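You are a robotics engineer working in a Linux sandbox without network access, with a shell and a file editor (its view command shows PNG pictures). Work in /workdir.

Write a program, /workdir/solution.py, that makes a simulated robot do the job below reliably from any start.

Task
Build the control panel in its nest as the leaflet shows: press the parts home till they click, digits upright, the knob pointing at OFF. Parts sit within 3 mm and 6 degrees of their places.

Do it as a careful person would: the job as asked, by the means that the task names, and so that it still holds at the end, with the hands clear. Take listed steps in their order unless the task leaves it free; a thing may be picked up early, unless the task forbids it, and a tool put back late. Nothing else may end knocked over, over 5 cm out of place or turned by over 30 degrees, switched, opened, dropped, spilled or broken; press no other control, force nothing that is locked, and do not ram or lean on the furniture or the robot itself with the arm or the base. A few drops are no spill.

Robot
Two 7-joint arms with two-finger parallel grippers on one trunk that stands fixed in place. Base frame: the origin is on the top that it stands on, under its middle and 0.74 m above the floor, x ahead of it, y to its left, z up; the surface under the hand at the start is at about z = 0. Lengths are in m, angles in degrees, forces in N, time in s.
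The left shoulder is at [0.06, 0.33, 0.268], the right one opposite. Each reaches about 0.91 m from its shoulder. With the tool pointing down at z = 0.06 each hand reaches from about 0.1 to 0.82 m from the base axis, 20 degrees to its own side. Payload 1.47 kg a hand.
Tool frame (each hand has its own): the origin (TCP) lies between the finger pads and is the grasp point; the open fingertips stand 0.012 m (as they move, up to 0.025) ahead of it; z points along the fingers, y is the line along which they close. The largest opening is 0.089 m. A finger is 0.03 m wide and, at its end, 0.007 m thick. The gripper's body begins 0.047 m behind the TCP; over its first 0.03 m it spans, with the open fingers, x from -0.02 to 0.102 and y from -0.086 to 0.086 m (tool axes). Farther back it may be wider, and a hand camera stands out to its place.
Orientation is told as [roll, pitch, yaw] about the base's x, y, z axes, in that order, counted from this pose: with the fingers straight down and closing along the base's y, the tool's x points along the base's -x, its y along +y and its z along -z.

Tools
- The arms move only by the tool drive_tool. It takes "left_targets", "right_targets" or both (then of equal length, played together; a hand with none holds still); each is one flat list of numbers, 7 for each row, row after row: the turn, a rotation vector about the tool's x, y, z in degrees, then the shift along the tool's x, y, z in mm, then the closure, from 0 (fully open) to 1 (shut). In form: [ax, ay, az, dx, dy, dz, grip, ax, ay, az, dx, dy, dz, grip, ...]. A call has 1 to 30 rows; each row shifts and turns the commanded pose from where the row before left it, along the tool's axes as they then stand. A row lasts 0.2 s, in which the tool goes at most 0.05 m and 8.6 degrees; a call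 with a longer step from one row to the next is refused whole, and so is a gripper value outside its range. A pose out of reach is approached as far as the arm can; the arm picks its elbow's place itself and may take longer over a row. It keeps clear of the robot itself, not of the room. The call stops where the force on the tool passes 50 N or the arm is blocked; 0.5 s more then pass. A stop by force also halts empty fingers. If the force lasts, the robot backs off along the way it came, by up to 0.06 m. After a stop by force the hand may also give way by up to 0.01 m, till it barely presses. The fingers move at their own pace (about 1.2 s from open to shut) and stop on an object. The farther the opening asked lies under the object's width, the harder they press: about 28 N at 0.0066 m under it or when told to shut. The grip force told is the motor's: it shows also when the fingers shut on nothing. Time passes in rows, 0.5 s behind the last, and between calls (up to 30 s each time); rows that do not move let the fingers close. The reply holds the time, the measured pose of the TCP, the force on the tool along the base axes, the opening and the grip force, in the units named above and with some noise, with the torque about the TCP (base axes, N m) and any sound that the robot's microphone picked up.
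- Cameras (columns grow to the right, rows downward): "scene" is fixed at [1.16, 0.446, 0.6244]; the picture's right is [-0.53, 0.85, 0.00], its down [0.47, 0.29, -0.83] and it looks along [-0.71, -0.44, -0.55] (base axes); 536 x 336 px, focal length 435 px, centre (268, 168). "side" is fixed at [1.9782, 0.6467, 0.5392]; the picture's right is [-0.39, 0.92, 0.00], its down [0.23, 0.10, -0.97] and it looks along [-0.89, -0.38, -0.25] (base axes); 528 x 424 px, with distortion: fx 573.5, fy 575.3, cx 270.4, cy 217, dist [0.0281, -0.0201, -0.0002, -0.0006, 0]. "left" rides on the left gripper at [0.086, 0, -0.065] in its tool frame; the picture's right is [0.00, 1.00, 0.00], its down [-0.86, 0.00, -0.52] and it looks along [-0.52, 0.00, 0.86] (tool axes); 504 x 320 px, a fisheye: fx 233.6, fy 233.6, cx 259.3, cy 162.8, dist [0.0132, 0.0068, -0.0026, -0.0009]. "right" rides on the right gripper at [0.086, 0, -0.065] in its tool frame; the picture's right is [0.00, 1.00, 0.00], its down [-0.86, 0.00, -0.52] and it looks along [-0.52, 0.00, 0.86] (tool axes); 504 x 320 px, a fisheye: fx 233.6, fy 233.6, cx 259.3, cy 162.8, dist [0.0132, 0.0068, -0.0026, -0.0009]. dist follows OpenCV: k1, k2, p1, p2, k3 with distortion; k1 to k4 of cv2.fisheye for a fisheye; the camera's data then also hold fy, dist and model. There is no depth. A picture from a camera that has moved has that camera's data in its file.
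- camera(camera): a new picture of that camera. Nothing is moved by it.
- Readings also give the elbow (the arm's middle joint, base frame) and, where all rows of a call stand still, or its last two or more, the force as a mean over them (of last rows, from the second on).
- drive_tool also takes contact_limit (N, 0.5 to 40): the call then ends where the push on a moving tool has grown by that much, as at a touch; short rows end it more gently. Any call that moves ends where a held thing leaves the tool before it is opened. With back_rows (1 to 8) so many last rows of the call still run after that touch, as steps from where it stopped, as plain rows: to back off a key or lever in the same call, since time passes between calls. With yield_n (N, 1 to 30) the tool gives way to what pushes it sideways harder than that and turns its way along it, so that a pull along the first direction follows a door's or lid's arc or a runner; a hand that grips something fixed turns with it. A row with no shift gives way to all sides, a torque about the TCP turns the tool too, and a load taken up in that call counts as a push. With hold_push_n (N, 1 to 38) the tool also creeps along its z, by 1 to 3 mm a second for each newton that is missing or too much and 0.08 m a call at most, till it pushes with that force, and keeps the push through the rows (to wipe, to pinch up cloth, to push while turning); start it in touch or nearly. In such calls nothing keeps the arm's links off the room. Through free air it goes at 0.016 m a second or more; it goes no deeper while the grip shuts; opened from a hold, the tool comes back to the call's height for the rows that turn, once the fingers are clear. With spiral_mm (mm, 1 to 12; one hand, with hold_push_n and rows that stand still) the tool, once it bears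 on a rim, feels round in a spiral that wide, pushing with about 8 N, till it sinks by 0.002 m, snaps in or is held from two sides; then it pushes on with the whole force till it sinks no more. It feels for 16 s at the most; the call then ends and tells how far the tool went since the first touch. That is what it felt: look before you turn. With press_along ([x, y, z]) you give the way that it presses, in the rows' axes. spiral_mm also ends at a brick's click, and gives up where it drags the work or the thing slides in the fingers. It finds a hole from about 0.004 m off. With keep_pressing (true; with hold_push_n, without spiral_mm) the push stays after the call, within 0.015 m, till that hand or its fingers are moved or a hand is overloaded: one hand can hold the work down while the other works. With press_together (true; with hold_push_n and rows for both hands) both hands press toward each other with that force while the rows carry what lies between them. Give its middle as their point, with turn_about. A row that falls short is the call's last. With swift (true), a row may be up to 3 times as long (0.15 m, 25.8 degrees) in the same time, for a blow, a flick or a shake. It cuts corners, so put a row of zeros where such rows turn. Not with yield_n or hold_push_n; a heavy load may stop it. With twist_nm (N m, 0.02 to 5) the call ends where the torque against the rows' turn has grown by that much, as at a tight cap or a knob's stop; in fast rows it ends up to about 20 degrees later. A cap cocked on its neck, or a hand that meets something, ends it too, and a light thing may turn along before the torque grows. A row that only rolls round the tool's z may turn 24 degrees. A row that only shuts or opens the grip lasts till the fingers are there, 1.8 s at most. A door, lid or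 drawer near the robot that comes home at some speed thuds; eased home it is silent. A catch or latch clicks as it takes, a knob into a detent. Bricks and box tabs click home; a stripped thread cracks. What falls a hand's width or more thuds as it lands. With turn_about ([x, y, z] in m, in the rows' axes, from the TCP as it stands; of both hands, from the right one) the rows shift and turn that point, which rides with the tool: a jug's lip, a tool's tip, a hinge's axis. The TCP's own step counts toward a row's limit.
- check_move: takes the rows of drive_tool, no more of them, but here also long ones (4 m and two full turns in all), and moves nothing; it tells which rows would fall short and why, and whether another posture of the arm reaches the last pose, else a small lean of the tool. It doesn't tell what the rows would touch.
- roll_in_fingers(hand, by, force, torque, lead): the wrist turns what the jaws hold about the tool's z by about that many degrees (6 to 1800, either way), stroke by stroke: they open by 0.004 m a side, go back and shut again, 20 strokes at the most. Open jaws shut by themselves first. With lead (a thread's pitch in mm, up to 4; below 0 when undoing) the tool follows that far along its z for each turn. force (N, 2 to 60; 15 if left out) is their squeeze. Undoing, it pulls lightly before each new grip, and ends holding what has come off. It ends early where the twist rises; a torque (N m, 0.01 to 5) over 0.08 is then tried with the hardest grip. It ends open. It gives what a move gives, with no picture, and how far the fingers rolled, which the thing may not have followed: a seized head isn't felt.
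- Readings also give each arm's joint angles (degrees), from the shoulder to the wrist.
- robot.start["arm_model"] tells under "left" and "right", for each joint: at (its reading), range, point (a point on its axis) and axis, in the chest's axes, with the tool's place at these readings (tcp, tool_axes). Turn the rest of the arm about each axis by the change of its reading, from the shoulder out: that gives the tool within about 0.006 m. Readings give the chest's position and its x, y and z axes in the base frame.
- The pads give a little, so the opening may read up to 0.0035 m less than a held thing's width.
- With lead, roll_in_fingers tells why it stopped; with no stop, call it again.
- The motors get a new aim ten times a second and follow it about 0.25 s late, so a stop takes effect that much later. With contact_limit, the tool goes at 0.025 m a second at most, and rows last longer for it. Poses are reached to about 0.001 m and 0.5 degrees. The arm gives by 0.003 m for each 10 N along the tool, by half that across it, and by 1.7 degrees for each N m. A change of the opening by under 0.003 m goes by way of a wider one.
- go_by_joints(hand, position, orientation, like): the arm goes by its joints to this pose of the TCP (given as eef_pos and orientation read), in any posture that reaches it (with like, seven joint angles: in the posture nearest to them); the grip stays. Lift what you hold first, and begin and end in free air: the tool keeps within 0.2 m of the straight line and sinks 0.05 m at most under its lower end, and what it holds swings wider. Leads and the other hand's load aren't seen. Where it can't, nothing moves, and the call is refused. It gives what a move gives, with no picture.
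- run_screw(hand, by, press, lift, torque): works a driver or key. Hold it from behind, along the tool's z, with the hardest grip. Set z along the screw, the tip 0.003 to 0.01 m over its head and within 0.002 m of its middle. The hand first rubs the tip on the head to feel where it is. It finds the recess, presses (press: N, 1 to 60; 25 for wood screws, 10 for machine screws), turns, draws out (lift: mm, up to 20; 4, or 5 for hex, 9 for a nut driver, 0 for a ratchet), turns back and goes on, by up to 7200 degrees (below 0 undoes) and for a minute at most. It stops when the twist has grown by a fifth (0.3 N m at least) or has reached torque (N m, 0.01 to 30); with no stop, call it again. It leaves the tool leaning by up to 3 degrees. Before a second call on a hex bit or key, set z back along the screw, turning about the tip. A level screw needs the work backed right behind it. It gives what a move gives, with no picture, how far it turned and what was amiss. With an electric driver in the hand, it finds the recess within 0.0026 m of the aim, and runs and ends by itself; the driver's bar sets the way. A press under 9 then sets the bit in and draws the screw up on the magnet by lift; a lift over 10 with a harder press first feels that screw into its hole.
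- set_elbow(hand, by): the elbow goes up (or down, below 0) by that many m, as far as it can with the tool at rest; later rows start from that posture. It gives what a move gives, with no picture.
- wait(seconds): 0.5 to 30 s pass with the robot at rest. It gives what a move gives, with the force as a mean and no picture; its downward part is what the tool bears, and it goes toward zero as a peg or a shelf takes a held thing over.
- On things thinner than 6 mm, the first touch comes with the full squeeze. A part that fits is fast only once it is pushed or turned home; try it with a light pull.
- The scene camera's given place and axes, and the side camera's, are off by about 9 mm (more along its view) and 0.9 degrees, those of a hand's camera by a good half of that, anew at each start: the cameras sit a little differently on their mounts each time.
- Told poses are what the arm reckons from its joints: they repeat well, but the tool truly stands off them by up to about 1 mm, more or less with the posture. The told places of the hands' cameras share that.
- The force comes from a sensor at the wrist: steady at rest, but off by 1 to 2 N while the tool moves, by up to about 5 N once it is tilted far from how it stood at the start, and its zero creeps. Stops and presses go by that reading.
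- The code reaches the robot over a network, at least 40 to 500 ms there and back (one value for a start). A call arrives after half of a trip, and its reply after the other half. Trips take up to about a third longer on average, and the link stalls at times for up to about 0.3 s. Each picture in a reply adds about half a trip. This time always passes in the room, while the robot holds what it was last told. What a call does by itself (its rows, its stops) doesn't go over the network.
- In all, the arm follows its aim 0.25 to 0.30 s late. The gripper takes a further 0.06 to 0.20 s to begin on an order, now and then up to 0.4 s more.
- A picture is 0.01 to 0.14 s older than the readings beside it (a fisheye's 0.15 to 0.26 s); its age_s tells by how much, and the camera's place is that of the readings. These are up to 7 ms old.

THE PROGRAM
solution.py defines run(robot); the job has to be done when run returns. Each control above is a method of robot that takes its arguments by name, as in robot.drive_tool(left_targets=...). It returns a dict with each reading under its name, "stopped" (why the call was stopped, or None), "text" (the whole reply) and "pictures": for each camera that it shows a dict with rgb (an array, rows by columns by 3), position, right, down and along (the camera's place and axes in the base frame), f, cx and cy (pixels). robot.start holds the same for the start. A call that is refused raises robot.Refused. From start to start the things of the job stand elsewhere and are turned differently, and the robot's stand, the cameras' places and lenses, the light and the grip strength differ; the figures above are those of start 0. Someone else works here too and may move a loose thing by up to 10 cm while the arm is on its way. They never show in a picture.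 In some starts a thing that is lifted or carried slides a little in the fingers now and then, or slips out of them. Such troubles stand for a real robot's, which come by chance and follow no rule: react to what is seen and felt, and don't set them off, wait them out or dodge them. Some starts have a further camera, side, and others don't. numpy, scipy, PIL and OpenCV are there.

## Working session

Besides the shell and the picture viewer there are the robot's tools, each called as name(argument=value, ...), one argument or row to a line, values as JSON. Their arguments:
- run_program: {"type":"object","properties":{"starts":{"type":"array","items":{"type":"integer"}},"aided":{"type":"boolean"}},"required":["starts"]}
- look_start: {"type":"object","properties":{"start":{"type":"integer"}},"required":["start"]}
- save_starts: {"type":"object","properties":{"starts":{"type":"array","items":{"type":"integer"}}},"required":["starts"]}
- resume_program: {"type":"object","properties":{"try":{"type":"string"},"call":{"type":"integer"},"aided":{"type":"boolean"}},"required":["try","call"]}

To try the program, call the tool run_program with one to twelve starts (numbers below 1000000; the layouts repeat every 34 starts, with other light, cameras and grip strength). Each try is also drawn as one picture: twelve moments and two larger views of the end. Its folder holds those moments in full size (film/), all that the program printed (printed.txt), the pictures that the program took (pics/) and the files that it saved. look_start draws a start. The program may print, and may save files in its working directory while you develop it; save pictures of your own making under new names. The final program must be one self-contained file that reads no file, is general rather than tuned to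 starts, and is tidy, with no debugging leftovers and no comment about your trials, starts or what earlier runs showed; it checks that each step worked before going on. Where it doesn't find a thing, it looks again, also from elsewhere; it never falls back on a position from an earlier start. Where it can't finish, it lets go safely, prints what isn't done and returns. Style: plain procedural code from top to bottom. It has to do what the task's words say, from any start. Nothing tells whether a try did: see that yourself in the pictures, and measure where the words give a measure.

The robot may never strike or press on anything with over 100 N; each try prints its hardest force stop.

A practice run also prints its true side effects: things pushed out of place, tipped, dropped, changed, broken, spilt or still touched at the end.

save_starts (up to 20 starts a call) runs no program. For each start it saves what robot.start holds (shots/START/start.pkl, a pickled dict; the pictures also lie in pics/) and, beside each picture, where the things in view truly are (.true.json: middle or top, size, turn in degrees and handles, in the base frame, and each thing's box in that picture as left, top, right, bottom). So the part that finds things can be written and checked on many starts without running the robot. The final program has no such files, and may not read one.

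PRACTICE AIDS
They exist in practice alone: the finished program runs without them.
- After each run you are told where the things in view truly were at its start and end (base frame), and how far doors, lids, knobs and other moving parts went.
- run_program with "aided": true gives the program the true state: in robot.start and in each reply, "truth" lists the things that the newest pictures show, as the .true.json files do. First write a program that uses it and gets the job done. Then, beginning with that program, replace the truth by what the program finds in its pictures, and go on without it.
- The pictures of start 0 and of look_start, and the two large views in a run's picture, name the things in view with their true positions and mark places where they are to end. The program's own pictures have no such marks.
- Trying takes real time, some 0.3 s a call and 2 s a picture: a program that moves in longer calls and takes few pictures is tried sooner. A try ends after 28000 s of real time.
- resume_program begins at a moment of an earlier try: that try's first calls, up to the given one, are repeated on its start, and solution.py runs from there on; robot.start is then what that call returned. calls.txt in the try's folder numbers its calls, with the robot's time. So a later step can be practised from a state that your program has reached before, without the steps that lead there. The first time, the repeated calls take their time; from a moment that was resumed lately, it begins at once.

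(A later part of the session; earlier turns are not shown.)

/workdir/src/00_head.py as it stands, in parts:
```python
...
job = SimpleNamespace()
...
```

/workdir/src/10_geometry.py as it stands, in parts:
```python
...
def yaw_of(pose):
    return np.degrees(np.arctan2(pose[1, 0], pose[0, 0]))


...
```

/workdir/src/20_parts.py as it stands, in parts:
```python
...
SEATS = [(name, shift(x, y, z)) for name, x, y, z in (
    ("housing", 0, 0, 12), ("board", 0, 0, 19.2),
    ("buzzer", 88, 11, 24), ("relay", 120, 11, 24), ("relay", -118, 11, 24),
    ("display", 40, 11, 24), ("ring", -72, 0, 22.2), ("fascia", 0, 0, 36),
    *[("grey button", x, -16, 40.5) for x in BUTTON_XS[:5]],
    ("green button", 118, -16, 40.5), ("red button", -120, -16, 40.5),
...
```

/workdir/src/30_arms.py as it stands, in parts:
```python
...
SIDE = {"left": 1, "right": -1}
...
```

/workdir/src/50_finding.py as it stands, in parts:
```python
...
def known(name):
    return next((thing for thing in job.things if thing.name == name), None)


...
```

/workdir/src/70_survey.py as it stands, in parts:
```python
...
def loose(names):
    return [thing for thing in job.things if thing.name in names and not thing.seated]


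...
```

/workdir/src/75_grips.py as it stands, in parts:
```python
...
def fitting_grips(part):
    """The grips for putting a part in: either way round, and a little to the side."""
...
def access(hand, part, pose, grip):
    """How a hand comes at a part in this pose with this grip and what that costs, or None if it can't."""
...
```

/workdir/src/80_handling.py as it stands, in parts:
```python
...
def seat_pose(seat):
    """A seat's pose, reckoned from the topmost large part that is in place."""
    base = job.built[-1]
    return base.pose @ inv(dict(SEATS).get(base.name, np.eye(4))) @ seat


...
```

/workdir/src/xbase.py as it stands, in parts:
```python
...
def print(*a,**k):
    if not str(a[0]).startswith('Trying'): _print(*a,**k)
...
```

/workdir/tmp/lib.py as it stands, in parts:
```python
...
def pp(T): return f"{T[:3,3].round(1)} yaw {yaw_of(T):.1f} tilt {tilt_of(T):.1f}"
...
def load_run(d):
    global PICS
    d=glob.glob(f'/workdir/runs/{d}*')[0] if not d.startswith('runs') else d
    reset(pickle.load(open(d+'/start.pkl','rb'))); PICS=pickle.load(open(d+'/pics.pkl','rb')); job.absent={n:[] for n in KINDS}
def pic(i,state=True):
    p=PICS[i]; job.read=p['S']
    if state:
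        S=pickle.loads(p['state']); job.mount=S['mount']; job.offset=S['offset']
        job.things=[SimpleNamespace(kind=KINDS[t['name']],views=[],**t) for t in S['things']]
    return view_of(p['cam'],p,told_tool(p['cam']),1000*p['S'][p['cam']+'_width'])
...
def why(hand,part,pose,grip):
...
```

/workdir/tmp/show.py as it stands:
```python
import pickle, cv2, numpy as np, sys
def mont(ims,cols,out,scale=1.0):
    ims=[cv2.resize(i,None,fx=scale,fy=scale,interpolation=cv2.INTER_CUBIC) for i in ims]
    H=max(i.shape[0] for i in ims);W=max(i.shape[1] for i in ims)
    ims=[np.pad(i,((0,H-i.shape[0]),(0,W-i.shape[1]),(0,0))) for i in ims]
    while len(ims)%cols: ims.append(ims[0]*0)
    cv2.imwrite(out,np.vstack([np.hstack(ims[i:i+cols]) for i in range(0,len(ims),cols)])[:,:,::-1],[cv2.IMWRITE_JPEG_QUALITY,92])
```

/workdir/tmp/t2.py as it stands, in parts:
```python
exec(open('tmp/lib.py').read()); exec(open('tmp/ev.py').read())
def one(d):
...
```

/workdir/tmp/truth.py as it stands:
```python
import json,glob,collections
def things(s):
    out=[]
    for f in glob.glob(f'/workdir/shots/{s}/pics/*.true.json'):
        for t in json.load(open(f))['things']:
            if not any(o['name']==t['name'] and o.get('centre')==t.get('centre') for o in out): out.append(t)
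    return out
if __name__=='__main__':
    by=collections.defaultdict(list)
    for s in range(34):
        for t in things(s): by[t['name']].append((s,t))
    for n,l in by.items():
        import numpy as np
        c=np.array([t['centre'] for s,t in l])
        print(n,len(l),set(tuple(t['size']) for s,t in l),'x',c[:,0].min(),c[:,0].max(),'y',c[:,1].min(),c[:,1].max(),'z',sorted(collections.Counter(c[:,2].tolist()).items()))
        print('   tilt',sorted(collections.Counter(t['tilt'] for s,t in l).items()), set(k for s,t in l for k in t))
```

run_program(
  starts=[0,21,26,33,36,37,38,39,40,42,48,50],
  aided=true,
)

```text
start 0: the program ran to its end; ended at 1564 s after 749 calls; force stops 0; side effects: none; picture: runs/025_start0/film.png
truly, at the start (base frame, m): panel housing middle [0.525, 0.169, 0.015], turned 46.0 degrees; circuit board middle [0.699, -0.175, 0.031], turned 177.0 degrees; light ring middle [0.701, -0.074, 0.013], turned -120.0 degrees; relay middle [0.727, 0.159, 0.009], turned -49.0 degrees; relay middle [0.714, 0.117, 0.009], turned -13.0 degrees; display module middle [0.665, -0.277, 0.01], turned 65.0 degrees; buzzer middle [0.858, -0.034, 0.009], turned 8.0 degrees; fascia middle [0.226, -0.201, 0.015], turned -9.0 degrees; red power button middle [0.176, 0.162, 0.009], turned 9.0 degrees; grey option button middle [0.478, -0.172, 0.009], turned 160.0 degrees; grey option button middle [0.253, 0.153, 0.009], turned -36.0 degrees; grey option button middle [0.218, 0.142, 0.009], turned 53.0 degrees; grey option button middle [0.173, -0.096, 0.009], turned 173.0 degrees; grey option button middle [0.261, -0.009, 0.009], turned 101.0 degrees; green start button middle [0.188, 0.256, 0.009], turned -148.0 degrees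; display window middle [0.231, -0.08, 0.006], turned 161.0 degrees
truly, at the end (base frame, m): panel housing middle [0.469, -0.05, 0.027], turned 180.0 degrees; circuit board middle [0.47, -0.05, 0.04], turned 180.0 degrees; light ring middle [0.542, -0.05, 0.035], turned 119.0 degrees; relay middle [0.35, -0.06, 0.033], turned 0.0 degrees; relay middle [0.588, -0.062, 0.033], turned 180.0 degrees; display module middle [0.43, -0.061, 0.034], turned 180.0 degrees; buzzer middle [0.382, -0.06, 0.033], turned 140.0 degrees; fascia middle [0.469, -0.05, 0.042], turned 180.0 degrees; red power button middle [0.59, -0.035, 0.049], turned 149.0 degrees; grey option button middle [0.468, -0.034, 0.049], turned -155.0 degrees; grey option button middle [0.416, -0.034, 0.049], turned 13.0 degrees; grey option button middle [0.494, -0.034, 0.049], turned 55.0 degrees; grey option button middle [0.442, -0.034, 0.049], turned -102.0 degrees; grey option button middle [0.39, -0.034, 0.049], turned -123.0 degrees; green start button middle [0.352, -0.034, 0.049], turned -59.0 degrees; display window middle [0.429, -0.061, 0.05], turned 180.0 degrees
The panel is built.
seated 17 hitches 3 cpu 267

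start 21: the program did not end by itself; ended at 285 s after 153 calls; force stops 0; side effects: none; picture: runs/025_start21/film.png
truly, at the start (base frame, m): panel housing middle [0.419, 0.127, 0.015], turned 180.0 degrees; circuit board middle [0.672, -0.102, 0.029], turned -74.0 degrees; light ring middle [0.573, 0.235, 0.013], turned 171.0 degrees; relay middle [0.548, 0.3, 0.009], turned 17.0 degrees; relay middle [0.614, 0.084, 0.009], turned 170.0 degrees; display module middle [0.445, -0.168, 0.01], turned -120.0 degrees; buzzer middle [0.772, 0.136, 0.009], turned 13.0 degrees; fascia middle [0.233, -0.165, 0.012], turned -51.0 degrees; red power button middle [0.192, 0.0, 0.009], turned -115.0 degrees; grey option button middle [0.458, 0.069, 0.009], turned -178.0 degrees; grey option button middle [0.205, 0.211, 0.009], turned 12.0 degrees; grey option button middle [0.131, 0.152, 0.009], turned -138.0 degrees; grey option button middle [0.369, 0.206, 0.009], turned -145.0 degrees; grey option button middle [0.244, 0.078, 0.009], turned -177.0 degrees; green start button middle [-0.015, 0.09, 0.009], turned 112.0 degrees; display window middle [0.09, -0.015, 0.006], turned -89.0 degrees
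truly, at the end (base frame, m): panel housing middle [0.419, 0.0, 0.027], turned 0.0 degrees; circuit board middle [0.42, 0.0, 0.04], turned 180.0 degrees; light ring middle [0.573, 0.235, 0.013], turned 171.0 degrees; relay middle [0.548, 0.3, 0.009], turned 17.0 degrees; relay middle [0.614, 0.084, 0.009], turned 170.0 degrees; display module middle [0.445, -0.168, 0.01], turned -120.0 degrees; buzzer middle [0.415, 0.137, 0.009], turned -132.0 degrees; fascia middle [0.233, -0.165, 0.012], turned -51.0 degrees; red power button middle [0.192, 0.0, 0.009], turned -115.0 degrees; grey option button middle [0.458, 0.069, 0.009], turned -178.0 degrees; grey option button middle [0.205, 0.211, 0.009], turned 12.0 degrees; grey option button middle [0.131, 0.152, 0.009], turned -138.0 degrees; grey option button middle [0.369, 0.206, 0.009], turned -145.0 degrees; grey option button middle [0.244, 0.078, 0.009], turned -177.0 degrees; green start button middle [-0.015, 0.09, 0.009], turned 112.0 degrees; display window middle [0.09, -0.015, 0.006], turned -89.0 degrees

start 26: the program ran to its end; ended at 2106 s after 995 calls; force stops 0; side effects: none; picture: runs/025_start26/film.png
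truly, at the start (base frame, m): panel housing middle [0.139, 0.071, 0.015], turned 98.0 degrees; circuit board middle [0.379, 0.338, 0.023], turned 95.0 degrees; light ring middle [0.149, 0.387, 0.013], turned -9.0 degrees; relay middle [0.231, 0.362, 0.009], turned -156.0 degrees; relay middle [0.235, 0.278, 0.009], turned 119.0 degrees; display module middle [0.013, 0.156, 0.01], turned -66.0 degrees; buzzer middle [0.166, 0.25, 0.009], turned 37.0 degrees; fascia middle [0.388, -0.088, 0.01], turned 22.0 degrees; red power button middle [0.2, -0.168, 0.007], turned 24.0 degrees; grey option button middle [0.125, -0.186, 0.009], turned -90.0 degrees; grey option button middle [0.217, -0.39, 0.009], turned 176.0 degrees; grey option button middle [0.13, -0.141, 0.009], turned -118.0 degrees; grey option button middle [0.457, -0.215, 0.009], turned 146.0 degrees; grey option button middle [0.048, 0.063, 0.009], turned -144.0 degrees; green start button middle [0.092, -0.258, 0.009], turned -153.0 degrees; display window middle [0.064, -0.162, 0.006], turned -154.0 degrees
truly, at the end (base frame, m): panel housing middle [0.251, 0.07, 0.027], turned 90.0 degrees; circuit board middle [0.251, 0.07, 0.04], turned -90.0 degrees; light ring middle [0.125, 0.006, 0.013], turned 178.0 degrees; relay middle [0.262, 0.188, 0.033], turned 92.0 degrees; relay middle [0.261, -0.05, 0.033], turned 90.0 degrees; display module middle [0.261, 0.03, 0.034], turned -90.0 degrees; buzzer middle [0.261, -0.018, 0.033], turned 151.0 degrees; fascia middle [0.388, -0.088, 0.01], turned 22.0 degrees; red power button middle [0.2, -0.168, 0.007], turned 24.0 degrees; grey option button middle [0.125, -0.186, 0.009], turned -90.0 degrees; grey option button middle [0.217, -0.39, 0.009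], turned 176.0 degrees; grey option button middle [0.13, -0.141, 0.009], turned -118.0 degrees; grey option button middle [0.457, -0.215, 0.009], turned 146.0 degrees; grey option button middle [0.048, 0.063, 0.009], turned -144.0 degrees; green start button middle [0.092, -0.258, 0.009], turned -153.0 degrees; display window middle [0.064, -0.162, 0.006], turned -154.0 degrees
Stopped: the ring could not be put in. Not put in: ring, fascia, grey button, grey button, grey button, grey button, grey button, green button, red button, window, knob.
seated 6 hitches 1 cpu 341

start 33: the simulator could not run this start; take another

start 36: the program ran to its end; ended at 2656 s after 1253 calls; force stops 0; side effects: none; picture: runs/025_start36/film.png
truly, at the start (base frame, m): panel housing middle [0.674, 0.197, 0.015], turned -5.0 degrees; circuit board middle [0.47, -0.055, 0.033], turned -93.0 degrees; light ring middle [0.673, -0.018, 0.013], turned 83.0 degrees; relay middle [0.689, 0.071, 0.009], turned 99.0 degrees; relay middle [0.451, 0.119, 0.009], turned -116.0 degrees; display module middle [0.558, -0.181, 0.01], turned 162.0 degrees; buzzer middle [0.62, -0.172, 0.009], turned 0.0 degrees; fascia middle [0.251, -0.199, 0.006], turned 5.0 degrees; red power button middle [0.31, 0.184, 0.009], turned 66.0 degrees; grey option button middle [0.4, -0.096, 0.009], turned 114.0 degrees; grey option button middle [0.179, 0.129, 0.009], turned -33.0 degrees; grey option button middle [0.204, -0.025, 0.009], turned 178.0 degrees; grey option button middle [0.119, 0.157, 0.009], turned -49.0 degrees; grey option button middle [0.095, -0.123, 0.009], turned -20.0 degrees; green start button middle [0.281, 0.144, 0.009], turned 31.0 degrees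; display window middle [0.341, 0.111, 0.006], turned -90.0 degrees
truly, at the end (base frame, m): panel housing middle [0.418, 0.0, 0.027], turned 0.0 degrees; circuit board middle [0.418, 0.0, 0.04], turned -180.0 degrees; light ring middle [0.49, 0.0, 0.035], turned 84.0 degrees; relay middle [0.298, -0.011, 0.033], turned -179.0 degrees; relay middle [0.536, -0.011, 0.033], turned 0.0 degrees; display module middle [0.378, -0.011, 0.034], turned 180.0 degrees; buzzer middle [0.33, -0.011, 0.033], turned 165.0 degrees; fascia middle [0.418, 0.0, 0.042], turned -180.0 degrees; red power button middle [0.31, 0.184, 0.009], turned 66.0 degrees; grey option button middle [0.39, 0.016, 0.049], turned 169.0 degrees; grey option button middle [0.442, 0.016, 0.049], turned -117.0 degrees; grey option button middle [0.364, -0.21, 0.007], turned 74.0 degrees; grey option button middle [0.364, 0.016, 0.049], turned 93.0 degrees; grey option button middle [0.416, 0.016, 0.049], turned 168.0 degrees; green start button middle [0.281, 0.144, 0.009], turned 31.0 degrees; display window middle [0.341, 0.111, 0.006], turned -90.0 degrees
Stopped: the grey button could not be put in. Not put in: grey button, green button, red button, window, knob.
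seated 12 hitches 2 cpu 324

start 37: the simulator could not run this start; take another

start 38: the simulator could not run this start; take another

start 39: the program ran to its end; ended at 1701 s after 815 calls; force stops 0; side effects: none; picture: runs/025_start39/film.png
truly, at the start (base frame, m): panel housing middle [0.369, 0.177, 0.015], turned 180.0 degrees; circuit board middle [0.404, -0.037, 0.033], turned 95.0 degrees; light ring middle [0.6, 0.059, 0.013], turned -175.0 degrees; relay middle [0.594, 0.15, 0.009], turned -36.0 degrees; relay middle [0.666, 0.21, 0.009], turned 164.0 degrees; display module middle [0.692, 0.04, 0.01], turned 151.0 degrees; buzzer middle [0.546, 0.218, 0.009], turned -11.0 degrees; fascia middle [0.252, -0.074, 0.013], turned 64.0 degrees; red power button middle [-0.033, 0.077, 0.009], turned 33.0 degrees; grey option button middle [-0.004, 0.215, 0.009], turned -122.0 degrees; grey option button middle [0.432, 0.265, 0.009], turned -65.0 degrees; grey option button middle [0.24, 0.304, 0.009], turned -17.0 degrees; grey option button middle [0.109, 0.026, 0.009], turned -21.0 degrees; grey option button middle [0.395, 0.267, 0.009], turned -33.0 degrees; green start button middle [0.178, 0.158, 0.009], turned 76.0 degrees; display window middle [0.291, -0.183, 0.006], turned 94.0 degrees
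truly, at the end (base frame, m): panel housing middle [0.369, 0.05, 0.027], turned 0.0 degrees; circuit board middle [0.369, 0.05, 0.04], turned -180.0 degrees; light ring middle [0.441, 0.05, 0.035], turned 167.0 degrees; relay middle [0.487, 0.039, 0.033], turned -180.0 degrees; relay middle [0.249, 0.039, 0.033], turned 180.0 degrees; display module middle [0.329, 0.039, 0.034], turned 180.0 degrees; buzzer middle [0.281, 0.039, 0.033], turned 125.0 degrees; fascia middle [0.369, 0.05, 0.042], turned 180.0 degrees; red power button middle [0.489, 0.066, 0.049], turned 61.0 degrees; grey option button middle [0.315, 0.066, 0.049], turned -124.0 degrees; grey option button middle [0.393, 0.066, 0.049], turned -126.0 degrees; grey option button middle [0.367, 0.066, 0.049], turned -12.0 degrees; grey option button middle [0.341, 0.066, 0.049], turned -115.0 degrees; grey option button middle [0.289, 0.066, 0.049], turned 83.0 degrees; green start button middle [0.251, 0.066, 0.049], turned -103.0 degrees; display window middle [0.329, 0.039, 0.05], turned 0.0 degrees
The panel is built.
seated 17 hitches 2 cpu 283

start 40: the simulator could not run this start; take another

start 42: the simulator could not run this start; take another

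start 48: the program did not end by itself; ended at 371 s after 214 calls; force stops 0; side effects: none; picture: runs/025_start48/film.png
truly, at the start (base frame, m): panel housing middle [0.471, 0.084, 0.015], turned 173.0 degrees; circuit board middle [0.684, -0.174, 0.033], turned -179.0 degrees; light ring middle [0.654, -0.305, 0.013], turned -119.0 degrees; relay middle [0.701, -0.013, 0.009], turned -98.0 degrees; relay middle [0.493, -0.312, 0.009], turned 25.0 degrees; display module middle [0.705, 0.174, 0.01], turned -48.0 degrees; buzzer middle [0.696, 0.024, 0.009], turned 116.0 degrees; fascia middle [0.304, -0.17, 0.016], turned 180.0 degrees; red power button middle [0.471, 0.201, 0.009], turned -93.0 degrees; grey option button middle [0.291, 0.051, 0.009], turned 165.0 degrees; grey option button middle [0.292, 0.239, 0.009], turned -78.0 degrees; grey option button middle [0.228, -0.3, 0.009], turned -92.0 degrees; grey option button middle [0.108, 0.151, 0.009], turned 132.0 degrees; grey option button middle [0.278, 0.113, 0.009], turned -14.0 degrees; green start button middle [0.191, -0.056, 0.007], turned -21.0 degrees; display window middle [0.208, 0.085, 0.006], turned -176.0 degrees
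truly, at the end (base frame, m): panel housing middle [0.469, -0.049, 0.027], turned 180.0 degrees; circuit board middle [0.47, -0.049, 0.04], turned 180.0 degrees; light ring middle [0.654, -0.305, 0.013], turned -119.0 degrees; relay middle [0.588, -0.06, 0.033], turned 180.0 degrees; relay middle [0.35, -0.06, 0.033], turned 0.0 degrees; display module middle [0.705, 0.174, 0.01], turned -48.0 degrees; buzzer middle [0.382, -0.06, 0.033], turned 140.0 degrees; fascia middle [0.304, -0.17, 0.016], turned 180.0 degrees; red power button middle [0.471, 0.201, 0.009], turned -93.0 degrees; grey option button middle [0.291, 0.051, 0.009], turned 165.0 degrees; grey option button middle [0.292, 0.239, 0.009], turned -78.0 degrees; grey option button middle [0.228, -0.3, 0.009], turned -92.0 degrees; grey option button middle [0.108, 0.151, 0.009], turned 132.0 degrees; grey option button middle [0.278, 0.113, 0.009], turned -14.0 degrees; green start button middle [0.191, -0.056, 0.007], turned -21.0 degrees; display window middle [0.208, 0.085, 0.006], turned -176.0 degrees
truly, parts that move: bench meter range knob turns from 0 (shut) to 180 (open) degrees: 0 at the start, 0 to 0 on the way, 0 at the end

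start 50: the program ran to its end; ended at 1842 s after 869 calls; force stops 0; side effects: none; picture: runs/025_start50/film.png
truly, at the start (base frame, m): panel housing middle [0.119, 0.03, 0.015], turned 101.0 degrees; circuit board middle [0.511, 0.369, 0.031], turned 85.0 degrees; light ring middle [0.374, 0.482, 0.013], turned 41.0 degrees; relay middle [0.172, 0.231, 0.009], turned 122.0 degrees; relay middle [0.159, 0.449, 0.009], turned -179.0 degrees; display module middle [0.567, -0.016, 0.01], turned -148.0 degrees; buzzer middle [0.387, 0.304, 0.009], turned 149.0 degrees; fascia middle [0.456, -0.069, 0.016], turned -93.0 degrees; red power button middle [0.622, -0.001, 0.009], turned -123.0 degrees; grey option button middle [0.253, -0.095, 0.009], turned 152.0 degrees; grey option button middle [0.581, -0.068, 0.009], turned -99.0 degrees; grey option button middle [0.362, -0.322, 0.009], turned -134.0 degrees; grey option button middle [0.577, -0.161, 0.009], turned 37.0 degrees; grey option button middle [0.36, -0.186, 0.009], turned 59.0 degrees; green start button middle [0.222, 0.054, 0.009], turned 75.0 degrees; display window middle [0.188, -0.241, 0.006], turned -153.0 degrees
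truly, at the end (base frame, m): panel housing middle [0.35, 0.068, 0.027], turned 90.0 degrees; circuit board middle [0.35, 0.069, 0.04], turned -90.0 degrees; light ring middle [0.35, 0.141, 0.035], turned -101.0 degrees; relay middle [0.361, 0.187, 0.033], turned -89.0 degrees; relay middle [0.361, -0.051, 0.033], turned -89.0 degrees; display module middle [0.361, 0.029, 0.034], turned -90.0 degrees; buzzer middle [0.361, -0.019, 0.033], turned -24.0 degrees; fascia middle [0.35, 0.068, 0.042], turned -90.0 degrees; red power button middle [0.334, 0.188, 0.049], turned 16.0 degrees; grey option button middle [0.334, 0.092, 0.049], turned 8.0 degrees; grey option button middle [0.334, 0.066, 0.049], turned 50.0 degrees; grey option button middle [0.334, 0.04, 0.049], turned -38.0 degrees; grey option button middle [0.334, -0.012, 0.049], turned 160.0 degrees; grey option button middle [0.334, 0.014, 0.049], turned 64.0 degrees; green start button middle [0.334, -0.05, 0.049], turned 161.0 degrees; display window middle [0.188, -0.241, 0.006], turned -153.0 degrees
ERROR SystemError('too many')
seated 15 hitches 13 cpu 248
```

```bash
cd /workdir; ls runs/025_start21 runs/025_start33 2>&1 | head -30; tail -3 runs/025_start21/printed.txt runs/025_start48/printed.txt; dmesg 2>/dev/null | grep -i "kill\|oom" | tail -8; ls -la runs/025_start36/pics.pkl
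```

```text
runs/025_start21:
calls.txt
film
film.png
log.txt
pics
printed.txt
solution.py
trace.txt

runs/025_start33:
log.txt
pics
printed.txt
solution.py
trace.txt
-rw-r--r-- 1 agent agent 126055105 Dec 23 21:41 runs/025_start36/pics.pkltail: option used in invalid context -- 3
```

```bash
cd /workdir; grep -A14 -m1 " RING" runs/025_start26/log.txt | cut -c1-170; echo; grep -n "HITCH\|found\|gone\|merit" runs/025_start{0,26,36,39,50}/log.txt | cut -c10-200
```

```text
363/69 RING [148.6 386.6 -0. ] yaw 77.5 tilt 0.0 0.78 2.08 784 | true [0.4 0.4 0. ] tilt 0/0
363/69 MOVE ring right [159.1 381.1 34. ] yaw -27.5 tilt 150.0 -> [128.9 16.2 34. ] yaw 60.0 tilt 150.0
370/70  hover [1.1 -0.5 -0. 0. -0. 0. ] [0.76] | true [-0.8 1. 0. ] tilt 0/0
374/70  grip [9.3 -4.3 64.2 0. 0.1 0.1] 15.9
376/70 HITCH the fingers did not close on the ring
384/72 RING [148.9 387. -0. ] yaw -0.2 tilt 0.0 0.85 2.25 827 | true [0.1 0. 0. ] tilt 0/0
384/72 MOVE ring left [159.2 392.9 34. ] yaw 29.8 tilt 150.0 -> [128.9 -4.2 34. ] yaw -60.0 tilt 150.0
388/73  hover [1.4 0.2 -0. 0. 0. -0. ] [0.74] | true [-1.3 -0.2 0. ] tilt 0/0
393/73  grip [0.3 -0.8 1.4 0.1 -0.4 -0. ] -0.4
398/74  in hand [-0.3 0.2 0. 0. -0.5 -0. ] [0.56] | true [-0. 1.7 0.1] tilt 0/1
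400/74  laid [-0.2 0.5 0.3 -0.3 0. 0.4] [0.3, -0.3, 1.9]
410/76 RING [121.9 8.6 -0. ] yaw -77.1 tilt 0.0 0.87 2.21 885 | true [0.1 -0.6 0. ] tilt 0/0
410/76 MOVE ring right [128.1 8.4 32.7] yaw -2.1 tilt 165.0 -> [128.9 7.6 32.7] yaw 15.0 tilt 165.0
414/77  hover [0.8 -0.8 -0. 0. -0. -0. ] [0.74] | true [-0.7 0.1 0. ] tilt 0/0
419/77  grip [-0.4 0.7 0.5 -0.1 0. -0.4] -0.4

start0/log.txt:5:75/20 HITCH the fingers did not close on the housing
start0/log.txt:6:81/22  merit 0.32 [545.4 176.4 0.3] yaw 43.9 tilt 0.2 | true [39.6 15.7 -0.3] tilt 0/0 yaw 2
start0/log.txt:7:81/22 HITCH the housing is not where it was
start0/log.txt:145:714/135 HITCH the knob is no longer where it was
start26/log.txt:17:157/33  gone display [103. 126.7 0. ] yaw -86.1 tilt 0.0 | true [-90. 29.3 -0. ] tilt 0/0 yaw 20
start26/log.txt:70:376/70 HITCH the fingers did not close on the ring
start36/log.txt:11:97/24 HITCH the housing slipped out of the fingers
start36/log.txt:12:103/26  found 1 [('[672.9 195.3 0. ] yaw 174.7 tilt 0.0', np.float64(1.67))] False | true [1.1 0.7 -0. ] tilt 0/0 yaw 0
start36/log.txt:70:371/77 HITCH the grey button slipped out of the fingers
start36/log.txt:71:377/79  found 1 [('[195.5 -40.9 -0. ] yaw 77.2 tilt 0.0', np.float64(2.53))] False | true [2.5 -0.1 -2. ] tilt 90/0
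start39/log.txt:71:383/76 HITCH the fingers did not close on the grey button
start39/log.txt:72:389/78  merit 0.15 [395.1 254.6 -0. ] yaw -144.4 tilt 0.0 | true [36.9 10.4 0. ] tilt 0/0
start39/log.txt:73:389/78 HITCH the grey button is not where it was
start50/log.txt:125:627/115 HITCH the fingers did not close on the window
start50/log.txt:129:648/118 HITCH the fingers did not close on the window
start50/log.txt:133:668/121 HITCH the fingers did not close on the window
start50/log.txt:137:687/124 HITCH the fingers did not close on the window
start50/log.txt:141:707/127 HITCH the fingers did not close on the window
start50/log.txt:145:728/130 HITCH the fingers did not close on the window
start50/log.txt:149:748/133 HITCH the fingers did not close on the window
start50/log.txt:153:768/136 HITCH the fingers did not close on the window
start50/log.txt:157:787/139 HITCH the fingers did not close on the window
start50/log.txt:161:809/142 HITCH the fingers did not close on the window
start50/log.txt:165:829/145 HITCH the fingers did not close on the window
start50/log.txt:169:849/148 HITCH the fingers did not close on the window
start50/log.txt:173:869/151 HITCH the fingers did not close on the window
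```

```bash
cd /workdir; for s in 21 33 37 38 40 42 48; do echo $s $(tail -n 2 runs/025_start$s/printed.txt | cut -c1-200) $(tail -n1 runs/025_start$s/trace.txt | cut -c1-30); done; echo; grep -E "^37[0-6] " runs/025_start26/trace.txt | cut -c1-330; echo; sed -n 121,133p runs/025_start50/log.txt | cut -c1-150;  grep -E "^62[0-7] " runs/025_start50/trace.txt | cut -c1-300; echo; tail -n 22 runs/025_start36/log.txt | cut -c1-150
```

```text
21 153 drive l {} [428.4 140. 9
33 221 go_by l {} [432.4 158.8 9
37 184 go_by l {} [496. 88.2 10
38 182 drive l {} [430.2 -3.9 12
40 182 go_by l {} [722.2 201.9 9
42 161 go_by r {} [ 837.1 -111.6
48 212 go_by l {} [683.5 205.5 9

371 drive r {} [169.5 376.1  98.4] [0.0, -30.1, 152.6] w 57.9 F [1.1, 0.4, 0.4] [67 55 10 62 25 60 88]  
372 drive r {} [169.5 376.1  98.4] [0.0, -30.1, 152.6] w 57.9 F [0.9, 0.5, 0.4] [67 55 10 62 25 60 88]  
373 drive r {} [169.4 376.1  98.4] [0.0, -30.1, 152.6] w 57.9 F [1.0, 0.5, 0.4] [67 55 10 62 25 60 88]  
374 drive r {'contact_limit': 5} [169.4 376.1  98.4] [0.0, -30.1, 152.6] w 57.9 F [0.9, 0.5, 0.4] [67 55 10 62 25 60 88]  
375 drive r {} [169.4 376.1  98.4] [0.0, -30.1, 152.6] w 57.9 F [1.0, 0.6, 0.5] [67 55 10 62 25 60 88]  
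376 drive r {} [176.1 371.7 144.4] [-0.1, -30.1, 152.6] w 57.9 F [-1.0, 0.3, -0.6] [67 51 10 61 24 65 90]  

607/112  seated [-0.2 0. 0. ] [0.76] heard: snap | true [0.2 -1.4 -0.6] tilt 0/0
614/114 WINDOW [188.2 -241.2 0. ] yaw -152.8 tilt 0.0 0.8 2.1 1316 | true [-0.2 0.2 0.5] tilt 0/0 yaw -0
621/115  hover [0. 0.2 -0. 0. 0. -0.1] [0.8] | true [-0.3 0. 0.5] tilt 0/0 yaw -0
625/115  grip [0.5 -0.2 13.6 -0. 0.1 -0.1] 16.1
627/115 HITCH the fingers did not close on the window
635/117 WINDOW [188. -241.3 0. ] yaw 26.8 tilt 0.0 0.79 2.1 1358 | true [-0. 0.3 0.5] tilt 0/0 yaw 0
642/118  hover [0.1 0.5 0. -0. -0. 0.1] [0.8] | true [-0.1 -0.1 0.5] tilt 0/0 yaw 0
646/118  grip [0.2 -0. 14. 0. -0.1 -0. ] 15.5
648/118 HITCH the fingers did not close on the window
656/120 WINDOW [188.7 -240.9 0. ] yaw 26.6 tilt 0.0 0.73 1.94 1401 | true [-0.7 -0.1 0.5] tilt 0/0 yaw 0
662/121  hover [-0.6 -0.1 -0. 0. 0. 0.2] [0.79] | true [-0.1 -0. 0.5] tilt 0/0 yaw 0
666/121  grip [-0.4 0.3 13.7 0. -0.2 -0.2] 15.5
668/121 HITCH the fingers did not close on the window
622 drive l {} [ 193.1 -250.2   55.6] [-0.3, 0.1, -63.2] w 65.5 F [0.1, -0.2, 0.6] [  42   46   44   95  -36   55 -144]  
623 drive l {} [ 193.2 -251.4   55.7] [0.1, -0.1, -62.7] w 65.5 F [-0.2, -0.4, 1.1] [  43   45   43   94  -37   55 -144]  
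624 drive l {} [ 192.9 -250.2   56.6] [0.1, -0.1, -62.7] w 66.1 F [-0.3, -0.3, 0.6] [  42   45   44   95  -37   55 -144]  
625 drive l {'contact_limit': 5} [ 193.8 -251.    41.5] [-0.1, 0.0, -63.0] w 66.1 F [0.1, -0.2, 0.6] [  43   47   43   94  -38   54 -143]  
626 drive l {} [ 194.  -250.7   41.4] [0.0, 0.0, -63.0] w 66.1 F [-0.2, 0.1, 0.7] [  43   47   43   95  -38   54 -143]  
627 drive l {} [ 193.4 -250.4  106.6] [0.0, 0.0, -63.0] w 66.1 F [0.1, -0.6, 0.6] [  41   41   47   93  -33   61 -146]  

1164/235  laid [0.6 0. 0.8 -0. 0. 0.1] [-0.7, 0.1, 0.1]
1178/239  lead -0.389138350555166
1178/239 GREY BUTTON [379.2 -213.6 7. ] yaw -86.0 tilt 90.0 0.44 1.46 2506 | true [0.8 1.2 -0. ] tilt 90/90
1178/239 MOVE grey button right [370.2 -214.2 28. ] yaw 94.0 tilt 180.0 -> [369. -213. 28.] yaw 90.0 tilt 180.0
1182/240  hover [-0.7 -0.4 -0. 0. -0. -0.3] [0.37] | true [1.5 1.5 -0. ] tilt 90/90
1187/240  grip [-0.1 -0. -0.2 0. -0.1 -0.3] 0.5
1191/241  in hand [0.7 0. 0.1 0. 0. -0.3] [0.35] | true [0.7 0.2 -0. ] tilt 86/90
1193/241  laid [1.2 -0.3 -0.1 0. 0.2 -0.2] [-1.0, 1.1, 1.4]
1207/245  lead -0.23293806020249153
1207/245 GREY BUTTON [378.5 -213.8 7. ] yaw -90.8 tilt 90.0 0.46 1.52 2562 | true [0.5 0.7 -0. ] tilt 90/90
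1207/245 MOVE grey button right [369.5 -213.7 28. ] yaw 89.2 tilt 180.0 -> [363. -210. 28.] yaw 75.0 tilt 180.0
1211/246  hover [-0.1 -0.3 -0. -0. -0. -0.2] [0.32] | true [0.6 0.9 -0. ] tilt 90/90
1215/246  grip [-0.1 -0. 0. -0.1 0.4 -0.2] -0.1
1219/247  in hand [0.6 -0.3 0.1 0. 0. 0.3] [0.28] | true [1.4 0. -0.1] tilt 89/90
1221/247  laid [0.3 0.1 0.1 0. 0. -0.3] [-1.2, -0.1, 0.3]
1235/251  lead -0.405667072407941
1235/251 GREY BUTTON [372.6 -212.7 7. ] yaw -103.9 tilt 90.0 0.41 1.42 2616 | true [0.2 0.5 -0. ] tilt 90/90
1235/251 MOVE grey button right [363.8 -210.5 28. ] yaw 76.1 tilt 180.0 -> [363. -210. 28.] yaw 75.0 tilt 180.0
1239/252  hover [-0.9 0.5 -0. -0. -0. -0.3] [0.37] | true [1. -0.1 -0. ] tilt 90/90
1244/252  grip [0.5 1. 0.2 -0. -0.1 -0. ] -0.1
1248/253  in hand [0.2 -0.3 0. 0. 0. -0.3] [0.23] | true [1.3 0.2 0.1] tilt 90/90
1250/253  laid [-0.2 0.3 0.3 0.1 -0. -0.1] [-0.6, -0.3, -0.6]
```

```bash
cd /workdir; cat > tmp/w.py <<'E'
# w.py run i name : why the fit is not planned
exec(open('tmp/lib.py').read())
run,i,n=sys.argv[1:4]; load_run(run); pic(int(i))
job.built=[known('nest')]+[t for t in job.things if t.seated and t.kind.large]
p=loose([n])[0]; seat=seat_pose([s for m,s in SEATS if m==n][sum(t.seated and t.name==n for t in job.things)]); print(pp(p.pose),pp(seat))
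for h in SIDE:
    for g in fitting_grips(p): print(h,g.cost,round(yaw_of(seat@g.tool)),bool(access(h,p,seat,g)),why(h,p,seat,g).replace('np.float64',''))
E
python tmp/w.py 025_start26 77 ring
```

```text
[121.9   8.6  -0. ] yaw -77.1 tilt 0.0 [250.8 141.4  22.1] yaw -90.0 tilt 0.0
left 0 -180 True low 6 high 12 [] [  45.  -20.    0.  169.   -0.   31. -135.] room [74. 75. 71. 77. 65. 81.] hi room [91. 96. 87.]
left 0 0 True low 6 high 13 [] [ 45. -20.   0. 169.  -0.  31.  45.] room [74. 75. 71. 77. 65. 81.] hi room [91. 96. 87.]
left 1 -180 True low 6 high 12 [] [  45.  -21.    0.  170.   -0.   31. -135.] room [72. 72. 68. 75. 62. 79.] hi room [88. 93. 84.]
left 1 0 True low 6 high 13 [] [ 44. -19.   0. 168.  -0.  31.  44.] room [77. 77. 74. 80. 68. 84.] hi room [94. 97. 89.]
left 1 -180 True low 6 high 12 [] [  44.  -19.    0.  168.   -0.   31. -136.] room [77. 77. 74. 80. 68. 84.] hi room [94. 97. 89.]
left 1 0 True low 6 high 13 [] [ 45. -21.   0. 170.  -0.  31.  45.] room [72. 72. 68. 75. 62. 79.] hi room [88. 93. 84.]
left 2 -180 True low 6 high 12 [] [  46.  -21.    0.  170.   -0.   31. -134.] room [69. 70. 65. 72. 59. 76.] hi room [86. 91. 82.]
left 2 0 True low 6 high 13 [] [ 43. -18.   0. 168.  -0.  31.  43.] room [79. 80. 77. 82. 72. 86.] hi room [96. 99. 92.]
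left 2 -180 True low 6 high 12 [] [  43.  -18.    0.  168.   -0.   31. -137.] room [79. 80. 77. 82. 72. 86.] hi room [96. 99. 92.]
left 2 0 True low 6 high 13 [] [ 46. -21.   0. 170.  -0.  31.  46.] room [69. 70. 65. 72. 59. 76.] hi room [86. 91. 82.]
right 0 -180 True low 6 high 10 [] [  68.   21.   -0.  119.   -0.   40. -112.] room [85. 85. 85. 85. 81. 85.] hi room [54. 54. 54.]
right 0 0 True low 6 high 10 [] [ 68.  21.  -0. 119.  -0.  40.  68.] room [85. 85. 85. 85. 81. 85.] hi room [54. 54. 54.]
right 1 -180 True low 6 high 10 [] [  68.   21.   -0.  120.   -0.   39. -112.] room [81. 81. 81. 81. 79. 81.] hi room [54. 54. 54.]
right 1 0 True low 6 high 10 [] [ 68.  21.  -0. 119.  -0.  40.  67.] room [85. 85. 85. 85. 83. 85.] hi room [54. 54. 54.]
right 1 -180 True low 6 high 10 [] [  68.   21.   -0.  119.   -0.   40. -113.] room [85. 85. 85. 85. 83. 85.] hi room [54. 54. 54.]
right 1 0 True low 6 high 10 [] [ 68.  21.  -0. 120.  -0.  39.  68.] room [81. 81. 81. 81. 79. 81.] hi room [54. 54. 54.]
right 2 -180 True low 6 high 10 [] [  69.   21.   -0.  120.   -0.   39. -111.] room [77. 77. 77. 77. 77. 77.] hi room [54. 54. 54.]
right 2 0 True low 6 high 10 [] [ 67.  22.  -0. 118.  -0.  40.  67.] room [86. 86. 86. 86. 85. 86.] hi room [54. 54. 54.]
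right 2 -180 True low 6 high 10 [] [  67.   22.   -0.  118.   -0.   40. -113.] room [86. 86. 86. 86. 85. 86.] hi room [54. 54. 54.]
right 2 0 True low 6 high 10 [] [ 69.  21.  -0. 120.  -0.  39.  69.] room [77. 77. 77. 77. 77. 77.] hi room [54. 54. 54.]
```

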